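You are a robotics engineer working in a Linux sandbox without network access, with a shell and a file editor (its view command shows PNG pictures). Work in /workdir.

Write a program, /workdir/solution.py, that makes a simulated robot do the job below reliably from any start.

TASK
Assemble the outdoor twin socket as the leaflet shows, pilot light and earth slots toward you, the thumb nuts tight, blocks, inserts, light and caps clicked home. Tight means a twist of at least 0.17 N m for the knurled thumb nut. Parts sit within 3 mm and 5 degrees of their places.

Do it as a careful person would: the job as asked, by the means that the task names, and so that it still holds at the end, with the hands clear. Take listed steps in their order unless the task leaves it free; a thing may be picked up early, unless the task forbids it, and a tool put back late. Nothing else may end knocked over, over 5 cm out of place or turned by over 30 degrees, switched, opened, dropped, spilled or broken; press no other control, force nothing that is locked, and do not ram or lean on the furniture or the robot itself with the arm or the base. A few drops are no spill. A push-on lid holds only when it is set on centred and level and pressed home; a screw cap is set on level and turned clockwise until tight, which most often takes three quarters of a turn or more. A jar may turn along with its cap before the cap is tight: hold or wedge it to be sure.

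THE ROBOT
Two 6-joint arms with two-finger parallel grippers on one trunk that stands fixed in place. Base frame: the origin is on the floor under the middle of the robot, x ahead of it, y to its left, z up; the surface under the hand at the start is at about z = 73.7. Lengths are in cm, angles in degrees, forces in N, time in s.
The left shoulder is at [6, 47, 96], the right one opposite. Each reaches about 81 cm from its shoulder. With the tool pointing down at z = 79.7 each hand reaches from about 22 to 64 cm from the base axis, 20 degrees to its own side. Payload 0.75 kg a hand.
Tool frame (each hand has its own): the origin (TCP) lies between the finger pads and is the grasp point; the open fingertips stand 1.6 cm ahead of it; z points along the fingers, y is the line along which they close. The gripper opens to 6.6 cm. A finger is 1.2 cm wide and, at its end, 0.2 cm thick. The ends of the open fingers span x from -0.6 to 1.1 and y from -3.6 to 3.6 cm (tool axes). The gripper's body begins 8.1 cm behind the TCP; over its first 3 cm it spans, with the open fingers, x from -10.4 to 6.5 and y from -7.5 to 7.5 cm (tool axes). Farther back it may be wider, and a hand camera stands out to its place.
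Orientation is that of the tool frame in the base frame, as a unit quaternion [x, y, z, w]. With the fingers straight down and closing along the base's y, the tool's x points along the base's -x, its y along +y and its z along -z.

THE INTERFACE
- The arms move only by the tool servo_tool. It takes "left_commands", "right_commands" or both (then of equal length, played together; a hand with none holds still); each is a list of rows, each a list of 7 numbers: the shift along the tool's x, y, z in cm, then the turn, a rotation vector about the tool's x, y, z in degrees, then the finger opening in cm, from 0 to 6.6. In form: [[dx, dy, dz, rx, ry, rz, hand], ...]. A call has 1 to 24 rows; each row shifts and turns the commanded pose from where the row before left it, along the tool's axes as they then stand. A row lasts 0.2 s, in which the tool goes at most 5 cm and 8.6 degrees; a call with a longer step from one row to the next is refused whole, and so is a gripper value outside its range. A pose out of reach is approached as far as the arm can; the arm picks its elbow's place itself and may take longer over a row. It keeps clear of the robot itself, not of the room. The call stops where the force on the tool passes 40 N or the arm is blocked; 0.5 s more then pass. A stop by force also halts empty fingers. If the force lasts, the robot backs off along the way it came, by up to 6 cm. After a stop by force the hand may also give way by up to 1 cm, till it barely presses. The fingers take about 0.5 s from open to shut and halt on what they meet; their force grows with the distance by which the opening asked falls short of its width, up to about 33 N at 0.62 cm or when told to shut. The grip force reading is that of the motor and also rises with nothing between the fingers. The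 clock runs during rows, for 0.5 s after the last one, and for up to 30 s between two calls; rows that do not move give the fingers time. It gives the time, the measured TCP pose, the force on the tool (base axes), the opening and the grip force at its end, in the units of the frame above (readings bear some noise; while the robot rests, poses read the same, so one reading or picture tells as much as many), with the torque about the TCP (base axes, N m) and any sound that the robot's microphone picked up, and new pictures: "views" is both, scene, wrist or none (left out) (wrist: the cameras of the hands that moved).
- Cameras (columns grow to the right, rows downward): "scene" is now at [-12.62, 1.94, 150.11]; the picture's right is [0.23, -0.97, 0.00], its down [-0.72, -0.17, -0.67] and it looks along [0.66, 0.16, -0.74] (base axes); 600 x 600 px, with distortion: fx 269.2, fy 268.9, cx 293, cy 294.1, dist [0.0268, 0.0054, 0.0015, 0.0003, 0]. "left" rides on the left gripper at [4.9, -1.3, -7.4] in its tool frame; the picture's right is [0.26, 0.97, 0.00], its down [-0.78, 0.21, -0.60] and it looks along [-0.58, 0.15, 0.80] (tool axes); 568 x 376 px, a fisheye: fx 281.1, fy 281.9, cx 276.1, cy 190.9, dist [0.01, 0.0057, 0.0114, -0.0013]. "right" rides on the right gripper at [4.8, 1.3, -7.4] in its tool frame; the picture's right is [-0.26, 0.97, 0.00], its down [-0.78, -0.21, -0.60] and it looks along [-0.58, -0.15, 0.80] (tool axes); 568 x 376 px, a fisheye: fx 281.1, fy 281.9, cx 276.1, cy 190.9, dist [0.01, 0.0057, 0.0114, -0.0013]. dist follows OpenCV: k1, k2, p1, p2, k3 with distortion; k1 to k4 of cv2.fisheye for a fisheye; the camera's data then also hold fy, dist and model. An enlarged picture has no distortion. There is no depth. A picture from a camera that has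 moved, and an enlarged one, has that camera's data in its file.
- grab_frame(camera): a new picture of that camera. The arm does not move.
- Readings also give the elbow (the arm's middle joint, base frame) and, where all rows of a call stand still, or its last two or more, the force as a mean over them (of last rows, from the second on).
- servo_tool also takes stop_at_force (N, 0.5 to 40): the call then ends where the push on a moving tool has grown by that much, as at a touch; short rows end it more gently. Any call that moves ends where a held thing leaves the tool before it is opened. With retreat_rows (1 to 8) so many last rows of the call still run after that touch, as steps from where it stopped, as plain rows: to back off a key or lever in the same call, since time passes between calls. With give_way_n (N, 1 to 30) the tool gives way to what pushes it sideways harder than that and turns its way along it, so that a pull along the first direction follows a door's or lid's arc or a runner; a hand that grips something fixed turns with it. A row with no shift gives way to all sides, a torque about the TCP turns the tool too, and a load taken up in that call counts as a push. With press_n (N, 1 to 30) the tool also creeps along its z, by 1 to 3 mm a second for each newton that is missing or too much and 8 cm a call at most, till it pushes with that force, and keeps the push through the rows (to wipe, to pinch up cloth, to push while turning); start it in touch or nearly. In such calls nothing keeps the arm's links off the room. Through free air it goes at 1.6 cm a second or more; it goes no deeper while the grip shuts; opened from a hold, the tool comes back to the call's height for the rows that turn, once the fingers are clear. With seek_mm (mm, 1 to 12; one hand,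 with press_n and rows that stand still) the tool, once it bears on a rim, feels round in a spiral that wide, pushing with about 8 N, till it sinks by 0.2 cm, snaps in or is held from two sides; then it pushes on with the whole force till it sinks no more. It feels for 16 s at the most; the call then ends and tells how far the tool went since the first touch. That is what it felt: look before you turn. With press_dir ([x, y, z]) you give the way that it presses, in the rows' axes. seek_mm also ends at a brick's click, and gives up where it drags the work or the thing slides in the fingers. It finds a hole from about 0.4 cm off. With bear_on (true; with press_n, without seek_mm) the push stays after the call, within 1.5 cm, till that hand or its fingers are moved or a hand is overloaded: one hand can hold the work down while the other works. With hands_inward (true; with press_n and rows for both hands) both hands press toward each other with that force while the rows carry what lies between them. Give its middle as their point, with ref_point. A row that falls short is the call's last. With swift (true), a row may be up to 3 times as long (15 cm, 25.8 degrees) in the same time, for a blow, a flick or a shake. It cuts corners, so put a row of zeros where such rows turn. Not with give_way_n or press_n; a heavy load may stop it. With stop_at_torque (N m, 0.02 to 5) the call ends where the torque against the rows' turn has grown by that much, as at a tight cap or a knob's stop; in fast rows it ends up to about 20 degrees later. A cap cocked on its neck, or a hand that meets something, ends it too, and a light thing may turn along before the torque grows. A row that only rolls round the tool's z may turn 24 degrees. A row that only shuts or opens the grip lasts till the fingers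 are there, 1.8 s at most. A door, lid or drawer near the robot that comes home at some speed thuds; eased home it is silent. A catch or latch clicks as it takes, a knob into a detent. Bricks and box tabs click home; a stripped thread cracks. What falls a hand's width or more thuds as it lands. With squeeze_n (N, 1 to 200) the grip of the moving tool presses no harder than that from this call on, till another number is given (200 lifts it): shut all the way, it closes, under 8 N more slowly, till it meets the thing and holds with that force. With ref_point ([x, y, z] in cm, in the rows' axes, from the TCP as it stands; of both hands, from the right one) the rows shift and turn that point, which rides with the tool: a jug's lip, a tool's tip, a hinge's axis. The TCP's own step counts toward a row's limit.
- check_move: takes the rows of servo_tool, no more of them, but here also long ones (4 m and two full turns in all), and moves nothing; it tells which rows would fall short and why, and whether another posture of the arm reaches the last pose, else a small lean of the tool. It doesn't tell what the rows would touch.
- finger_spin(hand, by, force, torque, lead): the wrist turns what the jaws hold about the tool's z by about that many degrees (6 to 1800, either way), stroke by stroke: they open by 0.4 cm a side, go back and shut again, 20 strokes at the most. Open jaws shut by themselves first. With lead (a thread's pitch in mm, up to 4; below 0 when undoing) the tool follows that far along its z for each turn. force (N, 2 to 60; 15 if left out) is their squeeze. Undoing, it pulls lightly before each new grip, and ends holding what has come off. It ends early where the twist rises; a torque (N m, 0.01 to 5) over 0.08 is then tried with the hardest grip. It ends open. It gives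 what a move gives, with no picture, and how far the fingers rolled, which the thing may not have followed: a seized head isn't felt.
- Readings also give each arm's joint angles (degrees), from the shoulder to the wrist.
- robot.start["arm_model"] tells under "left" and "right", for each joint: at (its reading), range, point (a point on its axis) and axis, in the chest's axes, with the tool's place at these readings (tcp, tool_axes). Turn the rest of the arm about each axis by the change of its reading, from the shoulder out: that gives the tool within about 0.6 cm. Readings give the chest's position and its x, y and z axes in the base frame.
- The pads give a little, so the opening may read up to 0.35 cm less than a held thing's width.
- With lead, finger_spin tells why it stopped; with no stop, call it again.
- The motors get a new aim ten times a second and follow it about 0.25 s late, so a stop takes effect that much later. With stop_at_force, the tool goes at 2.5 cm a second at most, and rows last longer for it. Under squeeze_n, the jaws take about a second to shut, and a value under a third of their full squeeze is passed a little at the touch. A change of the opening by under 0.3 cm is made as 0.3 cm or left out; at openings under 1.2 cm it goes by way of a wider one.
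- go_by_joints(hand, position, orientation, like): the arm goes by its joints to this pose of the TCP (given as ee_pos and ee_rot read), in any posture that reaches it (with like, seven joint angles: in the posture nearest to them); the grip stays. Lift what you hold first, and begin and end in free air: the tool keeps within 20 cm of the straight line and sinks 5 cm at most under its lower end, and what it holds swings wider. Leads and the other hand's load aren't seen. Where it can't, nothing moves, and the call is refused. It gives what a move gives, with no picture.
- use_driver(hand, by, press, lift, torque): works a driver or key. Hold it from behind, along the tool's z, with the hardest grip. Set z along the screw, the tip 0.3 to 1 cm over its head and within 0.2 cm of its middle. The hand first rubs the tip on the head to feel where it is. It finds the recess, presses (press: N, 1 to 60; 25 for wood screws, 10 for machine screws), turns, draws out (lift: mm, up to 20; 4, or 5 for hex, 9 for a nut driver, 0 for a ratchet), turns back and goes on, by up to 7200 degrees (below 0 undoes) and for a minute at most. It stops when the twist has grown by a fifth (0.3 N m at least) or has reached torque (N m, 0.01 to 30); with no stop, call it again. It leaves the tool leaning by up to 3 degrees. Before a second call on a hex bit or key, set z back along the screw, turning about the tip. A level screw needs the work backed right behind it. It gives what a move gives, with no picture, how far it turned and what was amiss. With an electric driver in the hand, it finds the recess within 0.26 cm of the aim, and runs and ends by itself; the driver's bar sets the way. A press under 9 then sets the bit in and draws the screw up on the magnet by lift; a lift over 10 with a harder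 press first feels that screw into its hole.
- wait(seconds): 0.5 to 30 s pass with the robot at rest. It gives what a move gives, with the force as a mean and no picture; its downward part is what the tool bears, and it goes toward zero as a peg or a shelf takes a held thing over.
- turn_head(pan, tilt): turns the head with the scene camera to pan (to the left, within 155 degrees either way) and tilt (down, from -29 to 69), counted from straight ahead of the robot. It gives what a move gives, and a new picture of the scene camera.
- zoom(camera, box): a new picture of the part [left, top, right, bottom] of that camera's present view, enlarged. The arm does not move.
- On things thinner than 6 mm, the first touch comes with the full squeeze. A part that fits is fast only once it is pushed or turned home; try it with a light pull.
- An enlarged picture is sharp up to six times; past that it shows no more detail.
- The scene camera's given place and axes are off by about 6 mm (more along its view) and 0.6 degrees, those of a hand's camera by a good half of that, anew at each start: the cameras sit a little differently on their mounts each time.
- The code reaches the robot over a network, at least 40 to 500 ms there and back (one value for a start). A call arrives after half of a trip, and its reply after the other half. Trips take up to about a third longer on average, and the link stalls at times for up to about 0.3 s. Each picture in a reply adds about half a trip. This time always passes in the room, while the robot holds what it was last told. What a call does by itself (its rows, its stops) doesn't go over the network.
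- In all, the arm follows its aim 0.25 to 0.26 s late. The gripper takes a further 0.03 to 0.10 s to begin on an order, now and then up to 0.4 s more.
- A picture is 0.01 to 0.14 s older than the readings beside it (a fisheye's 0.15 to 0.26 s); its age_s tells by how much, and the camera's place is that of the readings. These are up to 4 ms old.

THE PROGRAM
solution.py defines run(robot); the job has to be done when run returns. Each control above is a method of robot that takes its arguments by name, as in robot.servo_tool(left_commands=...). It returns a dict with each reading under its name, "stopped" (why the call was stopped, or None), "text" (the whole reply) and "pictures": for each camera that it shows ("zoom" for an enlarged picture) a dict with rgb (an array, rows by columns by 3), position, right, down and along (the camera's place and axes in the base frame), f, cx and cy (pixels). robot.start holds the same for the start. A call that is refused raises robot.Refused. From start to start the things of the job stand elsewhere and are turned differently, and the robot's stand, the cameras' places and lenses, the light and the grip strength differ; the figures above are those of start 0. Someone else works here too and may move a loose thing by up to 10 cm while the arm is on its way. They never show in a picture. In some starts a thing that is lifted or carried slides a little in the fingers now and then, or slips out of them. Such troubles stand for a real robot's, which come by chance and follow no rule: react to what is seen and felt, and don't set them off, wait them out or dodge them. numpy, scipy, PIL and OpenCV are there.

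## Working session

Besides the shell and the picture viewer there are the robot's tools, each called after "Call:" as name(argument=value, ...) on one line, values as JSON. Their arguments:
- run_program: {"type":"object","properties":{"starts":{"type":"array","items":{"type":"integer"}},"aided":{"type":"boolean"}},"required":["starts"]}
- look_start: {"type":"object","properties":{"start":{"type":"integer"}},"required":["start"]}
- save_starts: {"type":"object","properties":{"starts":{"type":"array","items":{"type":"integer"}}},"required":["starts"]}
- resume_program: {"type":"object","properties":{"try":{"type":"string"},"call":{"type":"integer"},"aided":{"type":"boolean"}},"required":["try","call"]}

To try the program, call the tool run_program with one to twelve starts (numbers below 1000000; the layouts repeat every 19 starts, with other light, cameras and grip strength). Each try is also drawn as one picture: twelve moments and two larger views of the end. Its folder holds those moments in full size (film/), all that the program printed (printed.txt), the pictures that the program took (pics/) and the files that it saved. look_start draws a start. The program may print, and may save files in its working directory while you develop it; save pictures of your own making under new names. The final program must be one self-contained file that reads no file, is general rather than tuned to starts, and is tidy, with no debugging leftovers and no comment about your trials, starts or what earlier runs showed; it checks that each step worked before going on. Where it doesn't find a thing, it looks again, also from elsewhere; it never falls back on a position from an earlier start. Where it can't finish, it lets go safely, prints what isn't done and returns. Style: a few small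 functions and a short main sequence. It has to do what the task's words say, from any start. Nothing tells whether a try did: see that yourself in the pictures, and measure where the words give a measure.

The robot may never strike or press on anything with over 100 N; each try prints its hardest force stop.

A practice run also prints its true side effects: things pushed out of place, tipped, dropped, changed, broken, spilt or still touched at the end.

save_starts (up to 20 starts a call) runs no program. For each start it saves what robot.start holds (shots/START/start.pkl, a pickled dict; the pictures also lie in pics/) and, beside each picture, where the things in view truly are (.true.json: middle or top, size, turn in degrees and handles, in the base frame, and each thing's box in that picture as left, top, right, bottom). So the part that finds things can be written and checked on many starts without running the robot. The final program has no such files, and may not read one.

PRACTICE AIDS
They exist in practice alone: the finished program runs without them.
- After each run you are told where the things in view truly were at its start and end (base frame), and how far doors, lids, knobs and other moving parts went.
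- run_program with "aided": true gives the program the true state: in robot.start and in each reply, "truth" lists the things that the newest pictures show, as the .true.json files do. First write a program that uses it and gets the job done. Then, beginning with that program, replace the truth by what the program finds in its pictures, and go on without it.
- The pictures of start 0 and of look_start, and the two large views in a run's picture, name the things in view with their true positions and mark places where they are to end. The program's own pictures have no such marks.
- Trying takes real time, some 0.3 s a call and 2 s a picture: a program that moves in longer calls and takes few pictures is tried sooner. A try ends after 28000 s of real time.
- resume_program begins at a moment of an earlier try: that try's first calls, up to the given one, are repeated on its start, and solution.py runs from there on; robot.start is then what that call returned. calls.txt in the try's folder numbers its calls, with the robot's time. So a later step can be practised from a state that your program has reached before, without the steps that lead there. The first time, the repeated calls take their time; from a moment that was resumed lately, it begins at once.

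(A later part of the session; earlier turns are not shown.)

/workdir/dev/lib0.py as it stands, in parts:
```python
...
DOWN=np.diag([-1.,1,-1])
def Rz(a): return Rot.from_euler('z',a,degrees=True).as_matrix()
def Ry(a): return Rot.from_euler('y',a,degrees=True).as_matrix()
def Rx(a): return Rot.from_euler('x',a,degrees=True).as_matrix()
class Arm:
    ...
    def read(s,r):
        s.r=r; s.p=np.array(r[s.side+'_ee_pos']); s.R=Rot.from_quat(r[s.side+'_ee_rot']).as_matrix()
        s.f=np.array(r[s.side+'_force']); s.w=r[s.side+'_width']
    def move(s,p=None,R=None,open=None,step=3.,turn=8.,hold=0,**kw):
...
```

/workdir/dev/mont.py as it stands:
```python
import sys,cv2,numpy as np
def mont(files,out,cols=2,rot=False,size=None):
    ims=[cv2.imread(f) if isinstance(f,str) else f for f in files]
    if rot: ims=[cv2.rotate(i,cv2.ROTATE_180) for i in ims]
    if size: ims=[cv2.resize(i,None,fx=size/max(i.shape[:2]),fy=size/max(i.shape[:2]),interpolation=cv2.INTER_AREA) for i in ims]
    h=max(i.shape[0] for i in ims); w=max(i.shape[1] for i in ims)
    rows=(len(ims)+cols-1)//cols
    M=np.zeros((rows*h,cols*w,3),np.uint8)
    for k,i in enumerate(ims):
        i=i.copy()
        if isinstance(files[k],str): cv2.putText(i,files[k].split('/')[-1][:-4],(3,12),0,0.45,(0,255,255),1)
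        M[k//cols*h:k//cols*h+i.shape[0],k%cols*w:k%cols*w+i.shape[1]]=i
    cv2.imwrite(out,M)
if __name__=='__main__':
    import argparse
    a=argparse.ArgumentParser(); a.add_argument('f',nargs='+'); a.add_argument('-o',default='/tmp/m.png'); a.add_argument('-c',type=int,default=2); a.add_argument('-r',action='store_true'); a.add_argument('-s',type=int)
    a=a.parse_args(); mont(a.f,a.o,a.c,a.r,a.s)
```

View /tmp/m.png

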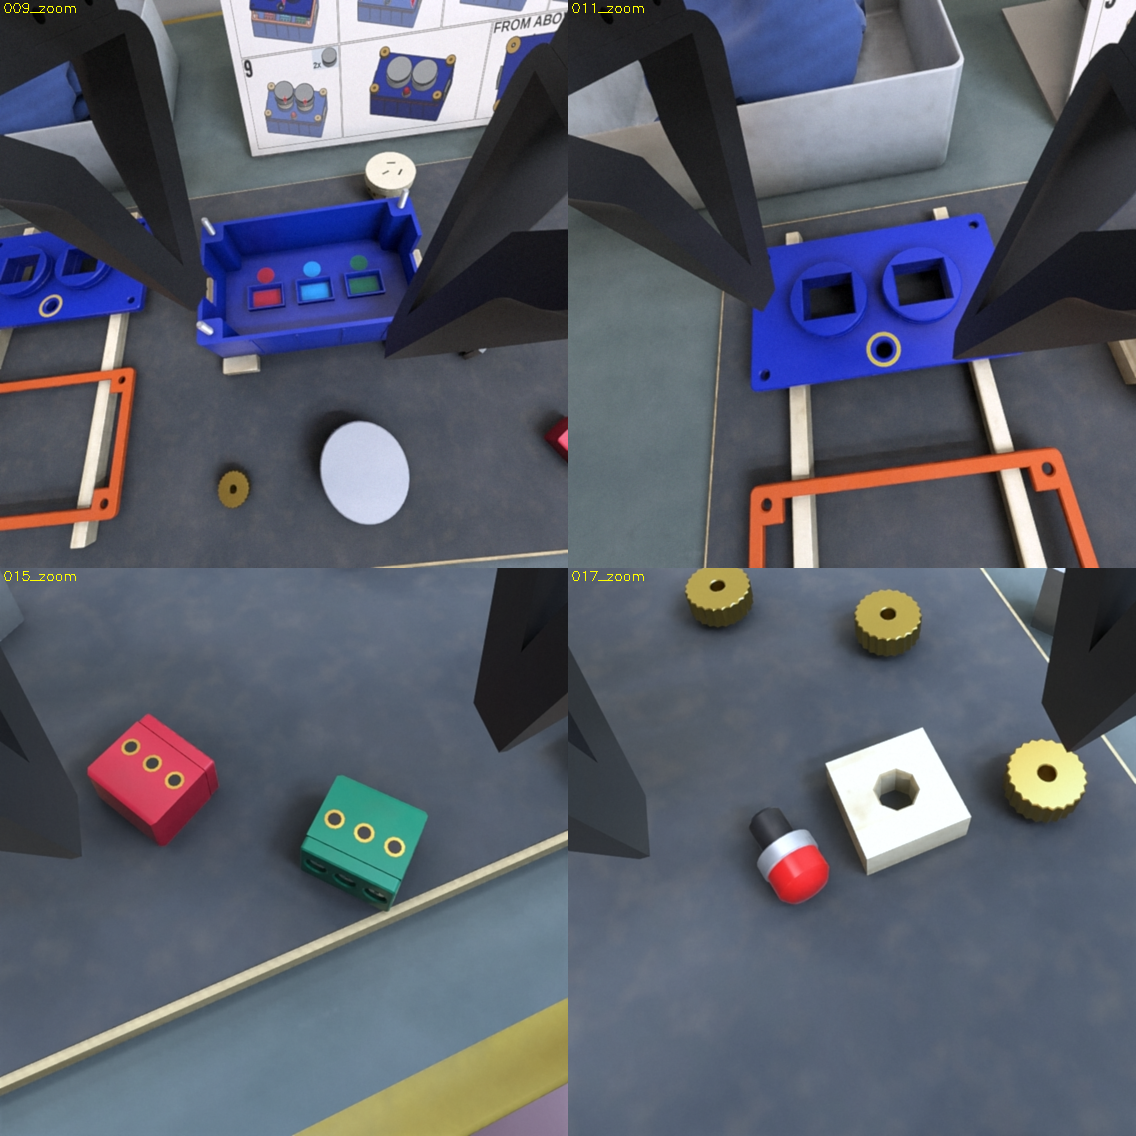

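View /tmp/m2.png

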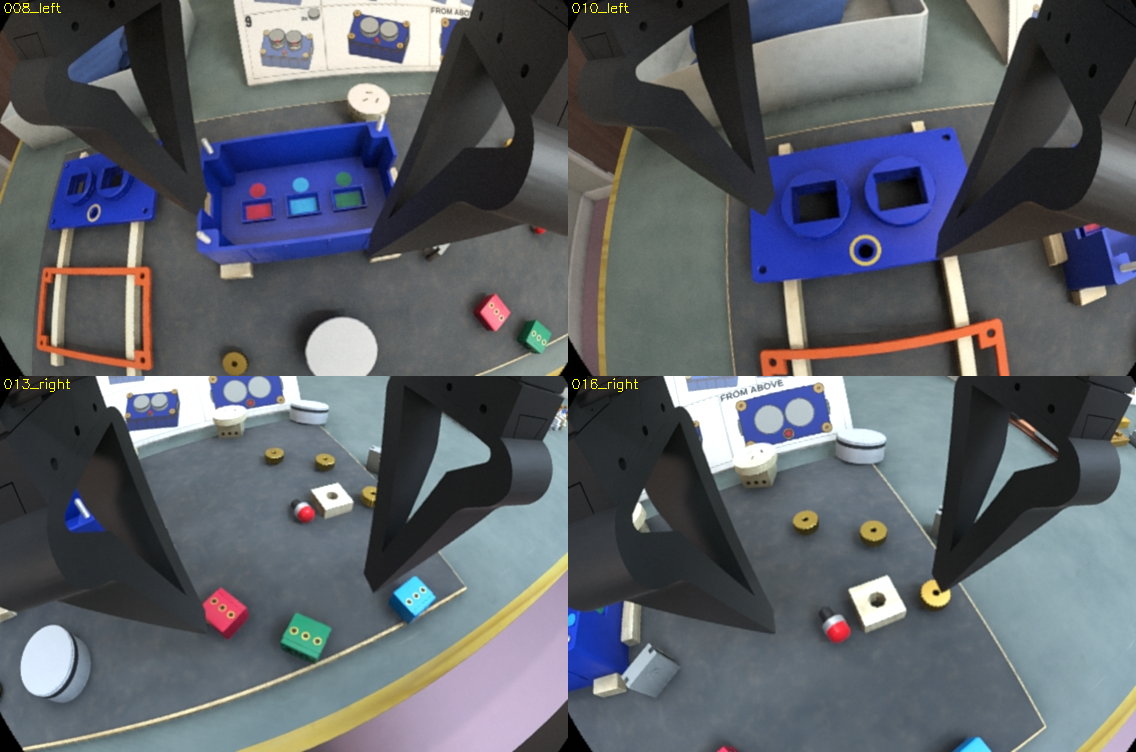

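```bash
cd /workdir; cat >> dev/lib0.py <<'E'
UP,FORE,HAND,BEND=30.585,30.0,19.97,11.227
FLANGE=np.array([[0,0,1.],[0,1,0],[-1,0,0]])
SH={'left':np.array([6.,47,96]),'right':np.array([6.,-47,96])}
def sgn(side): return np.array([-1,1,1,-1,1,-1.]) if side=='left' else np.ones(6)
def fk(side,q):
    q=np.array(q)*sgn(side)
    A=Rz(q[0]); B=A@Ry(q[1]+q[2]-90); C=B@Rx(q[3])@Ry(q[4])@Rx(q[5])
    p=SH[side]+A@Ry(q[1]+BEND)@[0,0,UP]+B[:,0]*FORE+C[:,0]*HAND
    return p,C@FLANGE
def ik(side,p,R):
    w=p-R[:,2]*HAND-SH[side]; d=np.linalg.norm(w)
    q0=np.degrees(np.arctan2(w[1],w[0]))
    e=np.degrees(np.arccos(np.clip((d*d-UP**2-FORE**2)/(2*UP*FORE),-1,1)))
    a=np.degrees(np.arccos(w[2]/d)-np.arccos(np.clip((d*d+UP**2-FORE**2)/(2*UP*d),-1,1)))
    q1=a-BEND; q2=e+BEND
    M=(Rz(q0)@Ry(q1+q2-90)).T@R@FLANGE.T
    q4=np.degrees(np.arccos(M[0,0])); q3=np.degrees(np.arctan2(M[1,0],-M[2,0])); q5=np.degrees(np.arctan2(M[0,1],M[0,2]))
    return np.array([q0,q1,q2,q3,q4,q5])*sgn(side)
E
cat > /tmp/k.py <<'E'
import sys; sys.path.insert(0,'dev')
from lib0 import *
import pickle
np.set_printoptions(precision=3,suppress=True,linewidth=160)
for s in range(0,19,2):
    d=pickle.load(open(f'shots/{s}/start.pkl','rb'))
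    for side in ('left','right'):
        m=d['arm_model'][side]; q=np.delete(m['at'],2)
        p,R=fk(side,q); c=d['pictures'][side]
        Rc=np.array([c['right'],c['down'],c['along']]).T
        print(s,side,p-d[side+'_ee_pos'],np.degrees(Rot.from_matrix(R@np.array(m['tool_axes'])).as_rotvec()),abs(ik(side,p,R)-q).max().round(3),'cam',R.T@(c['position']-p),np.degrees(Rot.from_matrix(R.T@Rc).as_rotvec()),c['f'],c['cx'],c['cy'],c['rgb'].shape,d['pictures']['scene']['f'])
E
python3 /tmp/k.py; python3 -c "import cv2,scipy,numpy;print(cv2.__version__,scipy.__version__,numpy.__version__)"; pip list 2>/dev/null | head -40
cat > dev/e2.py <<'E'
np.set_printoptions(precision=2,suppress=True,linewidth=200)
def run(robot):
    L=Arm(robot,'left'); R=Arm(robot,'right')
    def sh(tag):
        q=np.delete(L.r['left_joint angles'],2)
        print('%-8s'%tag,L.r['time'],'p',L.p,'err',L.p-L.cp,'dq',q-ik('left',L.cp,L.cR),'f',L.f,L.r['left_ft_torque'])
    R.move([30,-45,105],DOWN)
    L.move([44,12,92],DOWN); sh('go')
    for i in range(4):
        L.read(robot.wait(seconds=1)); sh('wait')
    for i in range(3):
        L.move(); sh('zero')
    for ax in range(3):
        for sg in (1,-1):
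            for i in range(6):
                d=np.zeros(3); d[ax]=0.1*sg
                L.move(L.cp+d); sh('ax%d %d'%(ax,sg))
    for d in ([3,0,0],[-3,0,0],[0,3,0],[0,-3,0],[0,0,3],[0,0,-3]):
        L.move(L.cp+d); sh(str(d))
        L.move(hold=4); sh('hold')
        L.read(robot.wait(seconds=2)); sh('wait')
    print(L.r['text'])
    print(robot.check_move(left_commands=[[-15,0,0,0,0,0,6.6]])['text'])
    L.move([30,15,100],Rz(90)@DOWN); sh('g')
    r=robot.turn_head(pan=18,tilt=42)
    robot.zoom(camera='scene',box=[220,220,380,380])
    L.move([30,15,100],Rz(0)@DOWN); sh('g')
    robot.zoom(camera='scene',box=[220,220,380,380])
    L.move([25,12,105],Rz(18)@Ry(35)@DOWN); sh('g')
    robot.zoom(camera='scene',box=[220,220,380,380])
    L.move([25,12,105],Rz(18)@Ry(35)@Rz(90)@DOWN); sh('g')
    robot.zoom(camera='scene',box=[220,220,380,380])
E
cat dev/lib0.py dev/e2.py > solution.py
```

```text
0 left [-0.009 -0.012  0.013] [-0.006  0.046 -0.041] 0.0 cam [ 4.975 -1.311 -7.315] [-31.074 -24.16   72.477] 281.1 276.1 190.9 (376, 568, 3) 269.2
0 right [-0.005 -0.01   0.01 ] [0.003 0.043 0.041] 0.0 cam [ 4.702  1.353 -7.345] [-25.592 -33.575 100.903] 281.1 276.1 190.9 (376, 568, 3) 269.2
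2 left [ 0.012 -0.011 -0.008] [-0.005  0.038 -0.044] 0.0 cam [ 4.983 -1.341 -7.294] [-31.179 -23.956  72.434] 281.1 276.1 190.9 (376, 568, 3) 221.1
2 right [-0.008  0.007  0.001] [-0.006  0.048  0.052] 0.0 cam [ 4.711  1.374 -7.335] [-25.699 -33.369 100.88 ] 281.1 276.1 190.9 (376, 568, 3) 221.1
4 left [-0.034 -0.009 -0.007] [-0.003  0.047 -0.042] 0.0 cam [ 4.997 -1.312 -7.292] [-31.177 -23.937  72.357] 281.1 276.1 190.9 (376, 568, 3) 223.5
4 right [-0.013 -0.007  0.001] [0.007 0.045 0.045] 0.0 cam [ 4.692  1.338 -7.339] [-25.711 -33.349 100.769] 281.1 276.1 190.9 (376, 568, 3) 223.5
6 left [0.004 0.027 0.008] [ 0.004  0.051 -0.048] 0.0 cam [ 4.986 -1.353 -7.311] [-31.212 -23.963  72.409] 281.1 276.1 190.9 (376, 568, 3) 234.6
6 right [ 0.013 -0.001  0.007] [-0.009  0.049  0.043] 0.0 cam [ 4.715  1.36  -7.359] [-25.74  -33.37  100.853] 281.1 276.1 190.9 (376, 568, 3) 234.6
8 left [ 0.002 -0.004  0.019] [ 0.009  0.055 -0.038] 0.0 cam [ 4.995 -1.336 -7.296] [-31.135 -24.04   72.408] 281.1 276.1 190.9 (376, 568, 3) 267.5
8 right [-0.007 -0.01  -0.003] [0.004 0.046 0.036] 0.0 cam [ 4.711  1.352 -7.363] [-25.647 -33.428 100.842] 281.1 276.1 190.9 (376, 568, 3) 267.5
10 left [-0.03   0.02  -0.004] [ 0.005  0.048 -0.049] 0.0 cam [ 4.981 -1.325 -7.308] [-31.265 -24.079  72.34 ] 281.1 276.1 190.9 (376, 568, 3) 286.3
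10 right [-0.007 -0.013  0.002] [0.003 0.047 0.045] 0.0 cam [ 4.733  1.353 -7.372] [-25.826 -33.469 100.829] 281.1 276.1 190.9 (376, 568, 3) 286.3
12 left [-0.015 -0.005  0.007] [ 0.006  0.047 -0.041] 0.0 cam [ 4.989 -1.303 -7.285] [-31.042 -24.022  72.479] 281.1 276.1 190.9 (376, 568, 3) 282.4
12 right [ 0.001 -0.014  0.02 ] [0.002 0.041 0.045] 0.0 cam [ 4.645  1.335 -7.3  ] [-25.557 -33.495 100.92 ] 281.1 276.1 190.9 (376, 568, 3) 282.4
14 left [-0.021 -0.012 -0.001] [-0.002  0.048 -0.043] 0.0 cam [ 4.986 -1.323 -7.294] [-31.188 -24.091  72.429] 281.1 276.1 190.9 (376, 568, 3) 217.3
14 right [-0.01  -0.006  0.006] [0.001 0.042 0.039] 0.0 cam [ 4.754  1.397 -7.31 ] [-25.7   -33.482 100.857] 281.1 276.1 190.9 (376, 568, 3) 217.3
16 left [-0.016 -0.019  0.009] [ 0.004  0.053 -0.049] 0.0 cam [ 4.984 -1.315 -7.311] [-31.233 -24.065  72.375] 281.1 276.1 190.9 (376, 568, 3) 268.8
16 right [-0.002  0.003  0.001] [-0.003  0.05   0.04 ] 0.0 cam [ 4.719  1.354 -7.356] [-25.758 -33.482 100.836] 281.1 276.1 190.9 (376, 568, 3) 268.8
18 left [ 0.006 -0.    -0.001] [-0.006  0.043 -0.048] 0.0 cam [ 4.973 -1.347 -7.288] [-31.192 -24.168  72.427] 281.1 276.1 190.9 (376, 568, 3) 284.7
18 right [-0.001  0.015  0.004] [-0.004  0.051  0.041] 0.0 cam [ 4.689  1.355 -7.36 ] [-25.748 -33.615 100.871] 281.1 276.1 190.9 (376, 568, 3) 284.7
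4.12.0 1.16.1 2.3.5
```

Call:
run_program(starts=[1])

```text
start 1: the program ran to its end; ended at 84 s after 73 calls; force stops 0; side effects: none; picture: runs/005_start1/film.png
truly, at the start (base frame, cm): orange gasket middle [34.5, 28.6, 76.3], turned -85.0 degrees; blue socket panel middle [49.4, 29.9, 77.0], turned -85.0 degrees; grey cable grommet middle [47.9, -32.5, 75.4], turned 129.0 degrees; grey cable grommet middle [41.6, -7.0, 76.4], turned -140.0 degrees; red terminal block middle [34.3, -11.9, 75.6], turned 35.0 degrees; blue terminal block middle [30.9, -25.5, 75.6], turned -74.0 degrees; green terminal block middle [30.8, -16.9, 75.6], turned -134.0 degrees; knurled thumb nut middle [31.8, 11.7, 75.5], turned -11.0 degrees; knurled thumb nut middle [52.1, -20.6, 75.5], turned 87.0 degrees; knurled thumb nut middle [49.1, -25.6, 75.5], turned -21.0 degrees; knurled thumb nut middle [42.3, -27.9, 75.5], turned 132.0 degrees; cream socket insert middle [57.4, -2.1, 76.5], turned -152.0 degrees; grey weather cap middle [62.6, -28.7, 75.8], turned -13.0 degrees; cream socket insert middle [61.2, -16.8, 76.5], turned -108.0 degrees; grey weather cap middle [33.1, 2.8, 76.1], turned -37.0 degrees; red pilot light middle [42.4, -20.6, 75.6], turned -157.0 degrees
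truly, at the end (base frame, cm): orange gasket middle [34.5, 28.6, 76.3], turned -85.0 degrees; blue socket panel middle [49.4, 29.9, 77.0], turned -85.0 degrees; grey cable grommet middle [47.9, -32.5, 75.4], turned 129.0 degrees; grey cable grommet middle [41.6, -7.0, 76.4], turned -140.0 degrees; red terminal block middle [34.3, -11.9, 75.6], turned 35.0 degrees; blue terminal block middle [30.9, -25.5, 75.6], turned -74.0 degrees; green terminal block middle [30.8, -16.9, 75.6], turned -134.0 degrees; knurled thumb nut middle [31.8, 11.7, 75.5], turned -11.0 degrees; knurled thumb nut middle [52.1, -20.6, 75.5], turned 87.0 degrees; knurled thumb nut middle [49.1, -25.6, 75.5], turned -21.0 degrees; knurled thumb nut middle [42.3, -27.9, 75.5], turned 132.0 degrees; cream socket insert middle [57.4, -2.1, 76.5], turned -152.0 degrees; grey weather cap middle [62.6, -28.7, 75.8], turned -13.0 degrees; cream socket insert middle [61.2, -16.8, 76.5], turned -108.0 degrees; grey weather cap middle [33.1, 2.8, 76.1], turned -37.0 degrees; red pilot light middle [42.4, -20.6, 75.6], turned -157.0 degrees
0.01  0.21  0.19] dq [-0.25 -0.27  0.16  0.2   0.21 -0.45] f [-4.2  4.2 -1. ] [-0.02, -0.05, -0.05]
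[0, 0, 3] 62.5 p [43.93 12.32 94.05] err [-0.07  0.32 -0.95] dq [-0.25  0.65  0.74  0.2  -0.09 -0.45] f [-1.1  1.4 -2.3] [-0.04, -0.02, -0.01]
hold     64.1 p [43.92 12.33 94.1 ] err [-0.08  0.33 -0.9 ] dq [-0.25  0.65  0.64  0.2   0.01 -0.45] f [-1.2  0.8 -1.7] [-0.04, -0.02, -0.05]
wait     66.7 p [43.92 12.33 94.1 ] err [-0.08  0.33 -0.9 ] dq [-0.25  0.65  0.64  0.2   0.01 -0.45] f [-0.8  0.6 -2. ] [-0.06, -0.06, -0.05]
[0, 0, -3] 67.5 p [44.26 12.   92.7 ] err [0.26 0.   0.7 ] dq [-0.25 -0.27 -0.84  0.2   0.61 -0.35] f [0.3 0.  1.1] [0.02, 0.03, -0.05]
hold     69.1 p [44.26 12.   92.67] err [0.26 0.   0.67] dq [-0.25 -0.27 -0.74  0.2   0.51 -0.35] f [ 1.2 -1.5  0.9] [0.02, 0.07, -0.02]
wait     71.7 p [44.26 12.   92.67] err [0.26 0.   0.67] dq [-0.25 -0.27 -0.74  0.2   0.51 -0.35] f [ 1.4 -0.7  2.9] [0.04, 0.04, -0.04]
time: 71.7
left_ee_pos: [44.26, 12.0, 92.67]
left_ee_rot: [0.0, 1.0, -0.005, 0.003]
left_force: [1.4, -0.7, 2.9]
left_mean force: [1.25, -0.69, 1.28]
left_ft_torque: [0.04, 0.04, -0.04]
left_width: 6.59
left_grip_force: 0.1
left_joint angles: [42.4, 34.8, 0.0, 64.1, 0.2, 80.6, 42.3]
left_elbow: [22.22, 32.2, 117.3]
right_ee_pos: [30.07, -44.75, 104.81]
right_ee_rot: [-0.001, 1.0, 0.005, -0.004]
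right_force: [2.0, 0.6, 0.5]
right_mean force: [2.44, 0.75, 1.24]
right_ft_torque: [-0.05, 0.05, -0.06]
right_width: 6.59
right_grip_force: 0.0
right_joint angles: [4.8, -21.8, 0.0, 114.3, 0.7, 88.0, 4.6]
right_elbow: [0.4, -47.49, 126.12]
chest position: [0.0, -0.01, 96.0]
chest axes: [[1.0, 0.0, 0.0], [0.0, 1.0, 0.0], [0.0, 0.0, 1.0]]
head pan, tilt: [-5.4, 54.2]
left hand would fall short: row 1 (row 1: the arm is stretched; short by 6.5 cm and 0.0 degrees; no clear posture reaches the last pose from here; it does with the tool turned by [-21.0, -21.0, 0.0] degrees about the base axes)
g        74.9 p [30.29 14.84 99.7 ] err [ 0.29 -0.16 -0.3 ] dq [-0.33  0.78 -0.48  0.2  -0.1  -0.63] f [ 2.2 -3.3  0.5] [-0.04, -0.01, -0.02]
g        79.4 p [30.1  15.02 99.81] err [ 0.1   0.02 -0.19] dq [-0.23  0.38 -0.08  0.1   0.1   0.37] f [ 1.3 -1.3  0.4] [-0.02, -0.05, 0.02]
g        81.1 p [ 24.75  12.21 105.03] err [-0.25  0.21  0.03] dq [ 0.24 -0.71  0.59 -0.51 -0.11 -0.44] f [-2.4  3.5 -1.8] [-0.03, -0.07, -0.03]
g        84.2 p [ 24.8   12.13 105.15] err [-0.2   0.13  0.15] dq [ 0.14 -0.61  0.49 -0.11 -0.11 -0.64] f [-2.7  1.1 -0.4] [0.03, 0.0, -0.1]
```

```bash
cd /workdir; head -58 runs/005_start1/printed.txt | cut -c1-130; cd runs/005_start1/pics;  python3 /workdir/dev/mont.py *zoom.png
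```

```text
go       4.0 p [43.71 12.2  92.15] err [-0.29  0.2   0.15] dq [ 0.05 -0.47  0.46  0.2   0.41  0.35] f [-4.4  4.3 -0.5] [0.03, 0.02
wait     5.5 p [43.72 12.17 92.15] err [-0.28  0.17  0.15] dq [ 0.05 -0.47  0.46  0.2   0.31  0.35] f [-3.8  4.3  0.1] [0.04, 0.03
wait     7.1 p [43.72 12.17 92.15] err [-0.28  0.17  0.15] dq [ 0.05 -0.47  0.46  0.2   0.31  0.35] f [-3.2  3.6  0.5] [0.02, -0.0
wait     8.7 p [43.73 12.17 92.15] err [-0.27  0.17  0.15] dq [ 0.05 -0.47  0.46  0.2   0.31  0.35] f [-3.7  3.9 -1. ] [0.02, 0.0,
wait     10.3 p [43.73 12.17 92.15] err [-0.27  0.17  0.15] dq [ 0.05 -0.47  0.46  0.2   0.31  0.35] f [-3.9  4.1 -0.6] [0.0, 0.05
zero     11.1 p [43.73 12.17 92.15] err [-0.27  0.17  0.15] dq [ 0.05 -0.47  0.46  0.2   0.31  0.35] f [-3.5  4.5 -0.5] [0.04, 0.0
zero     12.0 p [43.73 12.17 92.15] err [-0.27  0.17  0.15] dq [ 0.05 -0.47  0.46  0.2   0.31  0.35] f [-4.6  3.6 -1. ] [0.05, 0.0
zero     12.8 p [43.73 12.17 92.15] err [-0.27  0.17  0.15] dq [ 0.05 -0.47  0.46  0.2   0.31  0.35] f [-4.2  4.  -1.4] [0.01, 0.0
ax0 1    13.6 p [43.85 12.05 92.12] err [-0.25  0.05  0.12] dq [ 0.13 -0.34  0.35  0.2   0.28  0.33] f [-4.7  4.   0. ] [-0.02, -0
ax0 1    14.4 p [43.94 11.97 92.15] err [-0.26 -0.03  0.15] dq [ 0.2  -0.21  0.15  0.2   0.36  0.4 ] f [-3.9  3.3 -0.6] [-0.01, -0
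ax0 1    15.2 p [44.  11.9 92.1] err [-0.3 -0.1  0.1] dq [ 0.28 -0.28  0.15  0.2   0.33  0.48] f [-4.3  4.  -0.7] [-0.03, -0.06, 0
ax0 1    15.9 p [44.07 11.85 92.12] err [-0.33 -0.15  0.12] dq [ 0.35 -0.15  0.05  0.2   0.4   0.45] f [-4.9  3.8 -0.2] [0.0, -0.0
ax0 1    16.8 p [44.18 11.8  92.1 ] err [-0.32 -0.2   0.1 ] dq [ 0.33 -0.12 -0.04  0.2   0.37  0.43] f [-4.1  5.1 -1. ] [-0.01, -0
ax0 1    17.5 p [44.19 11.8  92.1 ] err [-0.41 -0.2   0.1 ] dq [ 0.4  -0.2   0.26  0.2   0.23  0.5 ] f [-5.   3.4 -1. ] [0.0, -0.0
ax0 -1   18.3 p [44.19 11.8  92.1 ] err [-0.31 -0.2   0.1 ] dq [ 0.33 -0.02 -0.04  0.2   0.37  0.43] f [-3.8  2.6 -0.7] [0.04, -0.
ax0 -1   19.1 p [44.19 11.8  92.1 ] err [-0.21 -0.2   0.1 ] dq [ 0.25  0.15 -0.35  0.2   0.5   0.35] f [-4.3  1.9  0. ] [0.01, 0.0
ax0 -1   19.9 p [44.2  11.78 92.1 ] err [-0.1  -0.22  0.1 ] dq [ 0.18  0.32 -0.65  0.2   0.63  0.28] f [-1.5  1.4 -0.9] [0.06, 0.0
ax0 -1   20.9 p [44.24 11.75 92.07] err [ 0.04 -0.25  0.07] dq [ 0.1   0.49 -0.95  0.2   0.56  0.2 ] f [ 3.2 -1.9  0.9] [0.03, 0.0
ax0 -1   21.7 p [44.18 11.81 91.95] err [ 0.08 -0.19 -0.05] dq [ 0.03  0.66 -0.95  0.2   0.58  0.13] f [ 2.  -1.7  0.4] [0.08, 0.0
ax0 -1   22.5 p [44.07 11.9  91.71] err [ 0.07 -0.1  -0.29] dq [-0.05  0.83 -0.84  0.2   0.51  0.05] f [ 3.  -3.5  1.2] [0.07, 0.0
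ax1 1    23.3 p [44.06 11.91 91.62] err [ 0.06 -0.19 -0.38] dq [ 0.03  0.99 -0.91  0.2   0.53  0.13] f [ 3.5 -2.2  0.5] [-0.01, 0.
ax1 1    24.1 p [43.99 11.99 91.45] err [-0.01 -0.21 -0.55] dq [ 0.12  1.14 -0.88  0.2   0.54  0.22] f [ 3.3 -4.4 -0.6] [0.05, 0.0
ax1 1    24.9 p [43.91 12.05 91.25] err [-0.09 -0.25 -0.75] dq [ 0.2   1.29 -0.75  0.2   0.45  0.3 ] f [ 5.  -4.9 -0.1] [0.08, 0.0
ax1 1    25.7 p [43.84 12.12 91.23] err [-0.16 -0.28 -0.77] dq [ 0.28  1.25 -0.81  0.2   0.47  0.38] f [ 4.1 -6.1 -0.6] [0.06, 0.0
ax1 1    26.5 p [43.86 12.14 91.23] err [-0.14 -0.36 -0.77] dq [ 0.36  1.4  -1.08  0.2   0.58  0.46] f [ 5.1 -5.3 -0.9] [0.07, 0.0
ax1 1    27.2 p [43.91 12.27 91.23] err [-0.09 -0.33 -0.77] dq [ 0.25  1.45 -1.04  0.2   0.59  0.35] f [ 4.1 -5.7  0.3] [0.02, 0.0
ax1 -1   28.0 p [43.89 12.32 91.17] err [-0.11 -0.18 -0.83] dq [ 0.16  1.2  -0.58  0.2   0.28  0.26] f [ 4.6 -4.6  0.3] [0.06, 0.0
ax1 -1   28.9 p [43.85 12.36 91.18] err [-0.15 -0.04 -0.82] dq [ 0.08  1.05 -0.21  0.2   0.27  0.18] f [ 0.9 -0.9  0. ] [0.05, 0.0
ax1 -1   29.7 p [43.89 12.32 91.17] err [-0.11  0.02 -0.83] dq [-0.    0.89  0.05  0.2   0.05  0.1 ] f [ 1.4 -1.5 -0.4] [0.02, 0.0
ax1 -1   30.5 p [43.88 12.35 91.23] err [-0.12  0.15 -0.77] dq [-0.08  0.74  0.22  0.2   0.14  0.02] f [-1.8  1.2 -1.7] [-0.04, -0
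ax1 -1   31.4 p [43.88 12.35 91.23] err [-0.12  0.25 -0.77] dq [-0.17  0.59  0.49  0.2   0.13 -0.07] f [-1.8  1.3 -2.2] [-0.03, -0
ax1 -1   32.2 p [43.91 12.28 91.32] err [-0.09  0.28 -0.68] dq [-0.25  0.43  0.56  0.2   0.01 -0.15] f [-2.   2.1 -0.7] [-0.05, -0
ax2 1    33.0 p [43.94 12.27 91.48] err [-0.06  0.27 -0.62] dq [-0.25  0.47  0.38  0.2   0.15 -0.15] f [-1.   1.6 -1.3] [0.0, -0.0
ax2 1    33.8 p [43.95 12.26 91.58] err [-0.05  0.26 -0.62] dq [-0.25  0.51  0.31  0.2   0.18 -0.15] f [-2.3  3.6 -1.3] [-0.03, -0
ax2 1    34.6 p [43.93 12.28 91.59] err [-0.07  0.28 -0.71] dq [-0.25  0.55  0.43  0.2   0.12 -0.15] f [-0.6  1.9 -1.9] [-0.03, -0
ax2 1    35.4 p [43.92 12.28 91.59] err [-0.08  0.28 -0.81] dq [-0.25  0.59  0.56  0.2  -0.05 -0.15] f [-0.8  1.3 -2.2] [-0.06, -0
ax2 1    36.1 p [43.93 12.26 91.7 ] err [-0.07  0.26 -0.8 ] dq [-0.25  0.63  0.39  0.2  -0.01 -0.15] f [-0.9  2.  -0.8] [-0.03, -0
ax2 1    37.1 p [43.97 12.25 91.81] err [-0.03  0.25 -0.79] dq [-0.25  0.66  0.32  0.2   0.02 -0.15] f [-1.2  1.7 -1.1] [-0.01, -0
ax2 -1   37.9 p [43.97 12.24 91.81] err [-0.03  0.24 -0.69] dq [-0.25  0.63  0.19  0.2   0.19 -0.15] f [-0.4 -0.4 -0.1] [0.01, 0.0
ax2 -1   38.7 p [44.01 12.21 91.81] err [ 0.01  0.21 -0.59] dq [-0.25  0.59  0.06  0.2   0.25 -0.15] f [-0.9 -0.7 -0.7] [0.06, 0.0
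ax2 -1   39.5 p [44.03 12.19 91.83] err [ 0.03  0.19 -0.47] dq [-0.25  0.55 -0.07  0.2   0.32 -0.15] f [ 0.3  0.7 -1.2] [0.02, 0.0
ax2 -1   40.3 p [44.06 12.17 91.83] err [ 0.06  0.17 -0.37] dq [-0.25  0.51 -0.19  0.2   0.38 -0.15] f [ 0.   1.  -1.1] [0.03, 0.0
ax2 -1   41.1 p [44.1  12.1  91.82] err [ 0.1   0.1  -0.28] dq [-0.25  0.47 -0.32  0.2   0.35 -0.15] f [ 1.2 -1.3 -0.5] [0.07, 0.0
ax2 -1   41.8 p [44.14 12.07 91.82] err [ 0.14  0.07 -0.18] dq [-0.25  0.43 -0.44  0.2   0.31 -0.15] f [ 1.  -0.1  0.1] [0.03, 0.0
[3, 0, 0] 42.6 p [46.84 12.14 92.09] err [-0.16  0.14  0.09] dq [-0.09 -0.42  0.62  0.2  -0.    0.21] f [-4.6  3.7 -1.1] [-0.02, 0
hold     44.2 p [46.9  12.14 92.11] err [-0.1   0.14  0.11] dq [-0.09 -0.32  0.32  0.2   0.2   0.21] f [-5.3  4.  -0.3] [-0.01, -0
wait     46.8 p [46.9  12.13 92.11] err [-0.1   0.13  0.11] dq [-0.09 -0.32  0.32  0.2   0.2   0.21] f [-5.4  3.8 -2.5] [0.01, -0.
[-3, 0, 0] 47.6 p [44.27 12.05 91.36] err [ 0.27  0.05 -0.64] dq [-0.35  1.33 -1.04  0.2   0.51 -0.45] f [ 4.1 -4.4  1.1] [0.05, -
hold     49.2 p [44.19 12.08 91.24] err [ 0.19  0.08 -0.76] dq [-0.25  1.23 -0.74  0.2   0.41 -0.45] f [ 5.2 -4.3 -0.3] [0.06, 0.0
wait     51.8 p [44.19 12.08 91.24] err [ 0.19  0.08 -0.76] dq [-0.25  1.23 -0.74  0.2   0.41 -0.45] f [ 5.2 -4.5 -0.1] [0.01, 0.0
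[0, 3, 0] 52.6 p [44.21 14.82 91.34] err [ 0.21 -0.18 -0.66] dq [-0.1   1.46 -1.1   0.2   0.44  0.2 ] f [ 4.4 -4.  -1.3] [-0.02, 0
hold     54.2 p [44.18 14.93 91.27] err [ 0.18 -0.07 -0.73] dq [-0.1   1.26 -0.8   0.2   0.34  0.2 ] f [ 5.2 -4.3 -0.9] [0.06, -0.
wait     56.8 p [44.17 14.93 91.27] err [ 0.17 -0.07 -0.73] dq [-0.1   1.26 -0.8   0.2   0.34  0.2 ] f [ 4.7 -3.1  0.4] [0.04, 0.0
[0, -3, 0] 57.6 p [43.97 12.26 92.15] err [-0.03  0.26  0.15] dq [-0.25 -0.37  0.36  0.2   0.11 -0.45] f [-4.8  4.6 -0.2] [0.04, -
hold     59.1 p [43.99 12.21 92.19] err [-0.01  0.21  0.19] dq [-0.25 -0.27  0.16  0.2   0.21 -0.45] f [-4.8  3.9 -0.7] [-0.05, -0
wait     61.7 p [43.99 12.21 92.19] err [-0.01  0.21  0.19] dq [-0.25 -0.27  0.16  0.2   0.21 -0.45] f [-4.2  4.2 -1. ] [-0.02, -0
[0, 0, 3] 62.5 p [43.93 12.32 94.05] err [-0.07  0.32 -0.95] dq [-0.25  0.65  0.74  0.2  -0.09 -0.45] f [-1.1  1.4 -2.3] [-0.04, -
hold     64.1 p [43.92 12.33 94.1 ] err [-0.08  0.33 -0.9 ] dq [-0.25  0.65  0.64  0.2   0.01 -0.45] f [-1.2  0.8 -1.7] [-0.04, -0
```

View /tmp/m.png

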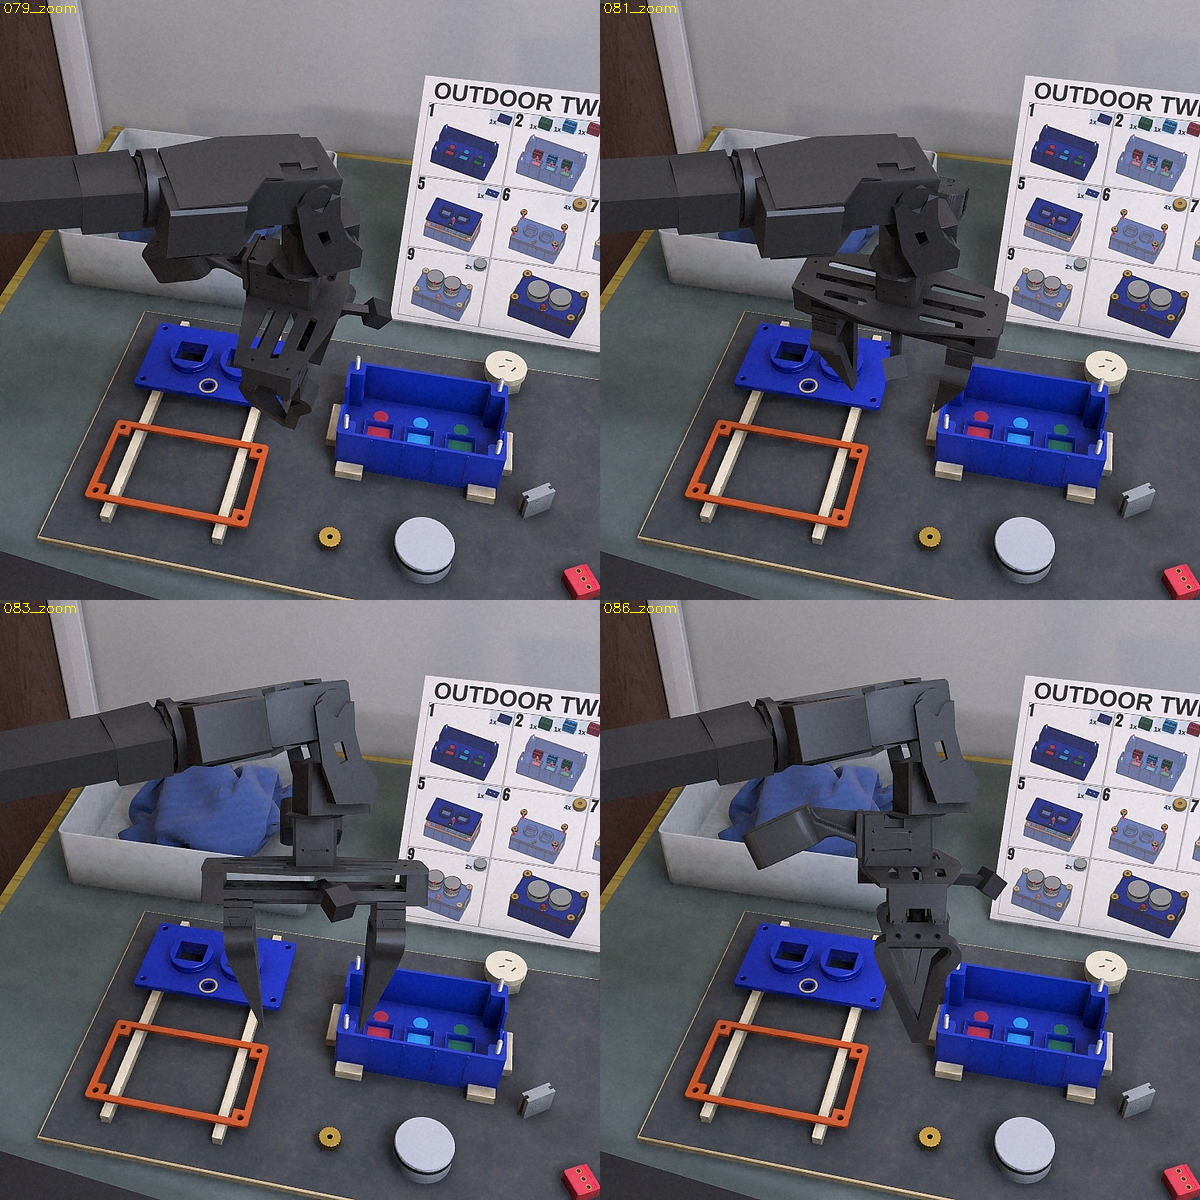

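```bash
cd /workdir; cat >> dev/lib0.py <<'E'
import pickle, cv2
def camR(c): return np.array([c['right'],c['down'],c['along']]).T
def rawpx(c,P):
    X=(np.atleast_2d(P)-c['position'])@camR(c)
    r=np.hypot(X[:,0],X[:,1])+1e-9; th=np.arctan2(r,X[:,2])
    rr=th if c['model']=='fisheye' else np.tan(th)
    return X[:,:2]/r[:,None]*rr[:,None]*c['f']+[c['cx'],c['cy']]
def zoom_on(robot,name,c,P,rad):
    u=rawpx(c,P)[0]; h=c['f']*rad/np.linalg.norm(np.array(P)-c['position'])
    H,W=c['rgb'].shape[:2]
    box=[max(0,u[0]-h),max(0,u[1]-h),min(W,u[0]+h),min(H,u[1]+h)]
    return robot.zoom(camera=name,box=[int(b) for b in box])
E
cat > dev/e3.py <<'E'
def run(robot):
    t0=time.time()
    L=Arm(robot,'left'); R=Arm(robot,'right')
    R.move([25,-62,108],DOWN); L.move([25,66,108],DOWN)
    r=robot.turn_head(pan=0,tilt=52); c=r['pictures']['scene']
    out=[r]
    for P,rad in (([45,4,75],58),([46,30,75],24),([46,0,75],24),([46,-28,75],24)):
        out.append(zoom_on(robot,'scene',c,P,rad))
    pickle.dump(out,open('survey.pkl','wb'))
    print(time.time()-t0)
E
cat dev/lib0.py dev/e3.py > solution.py; df -h /workdir | tail -1
```

```text
/dev/vda        252G  1.4G   80G   2% /
```

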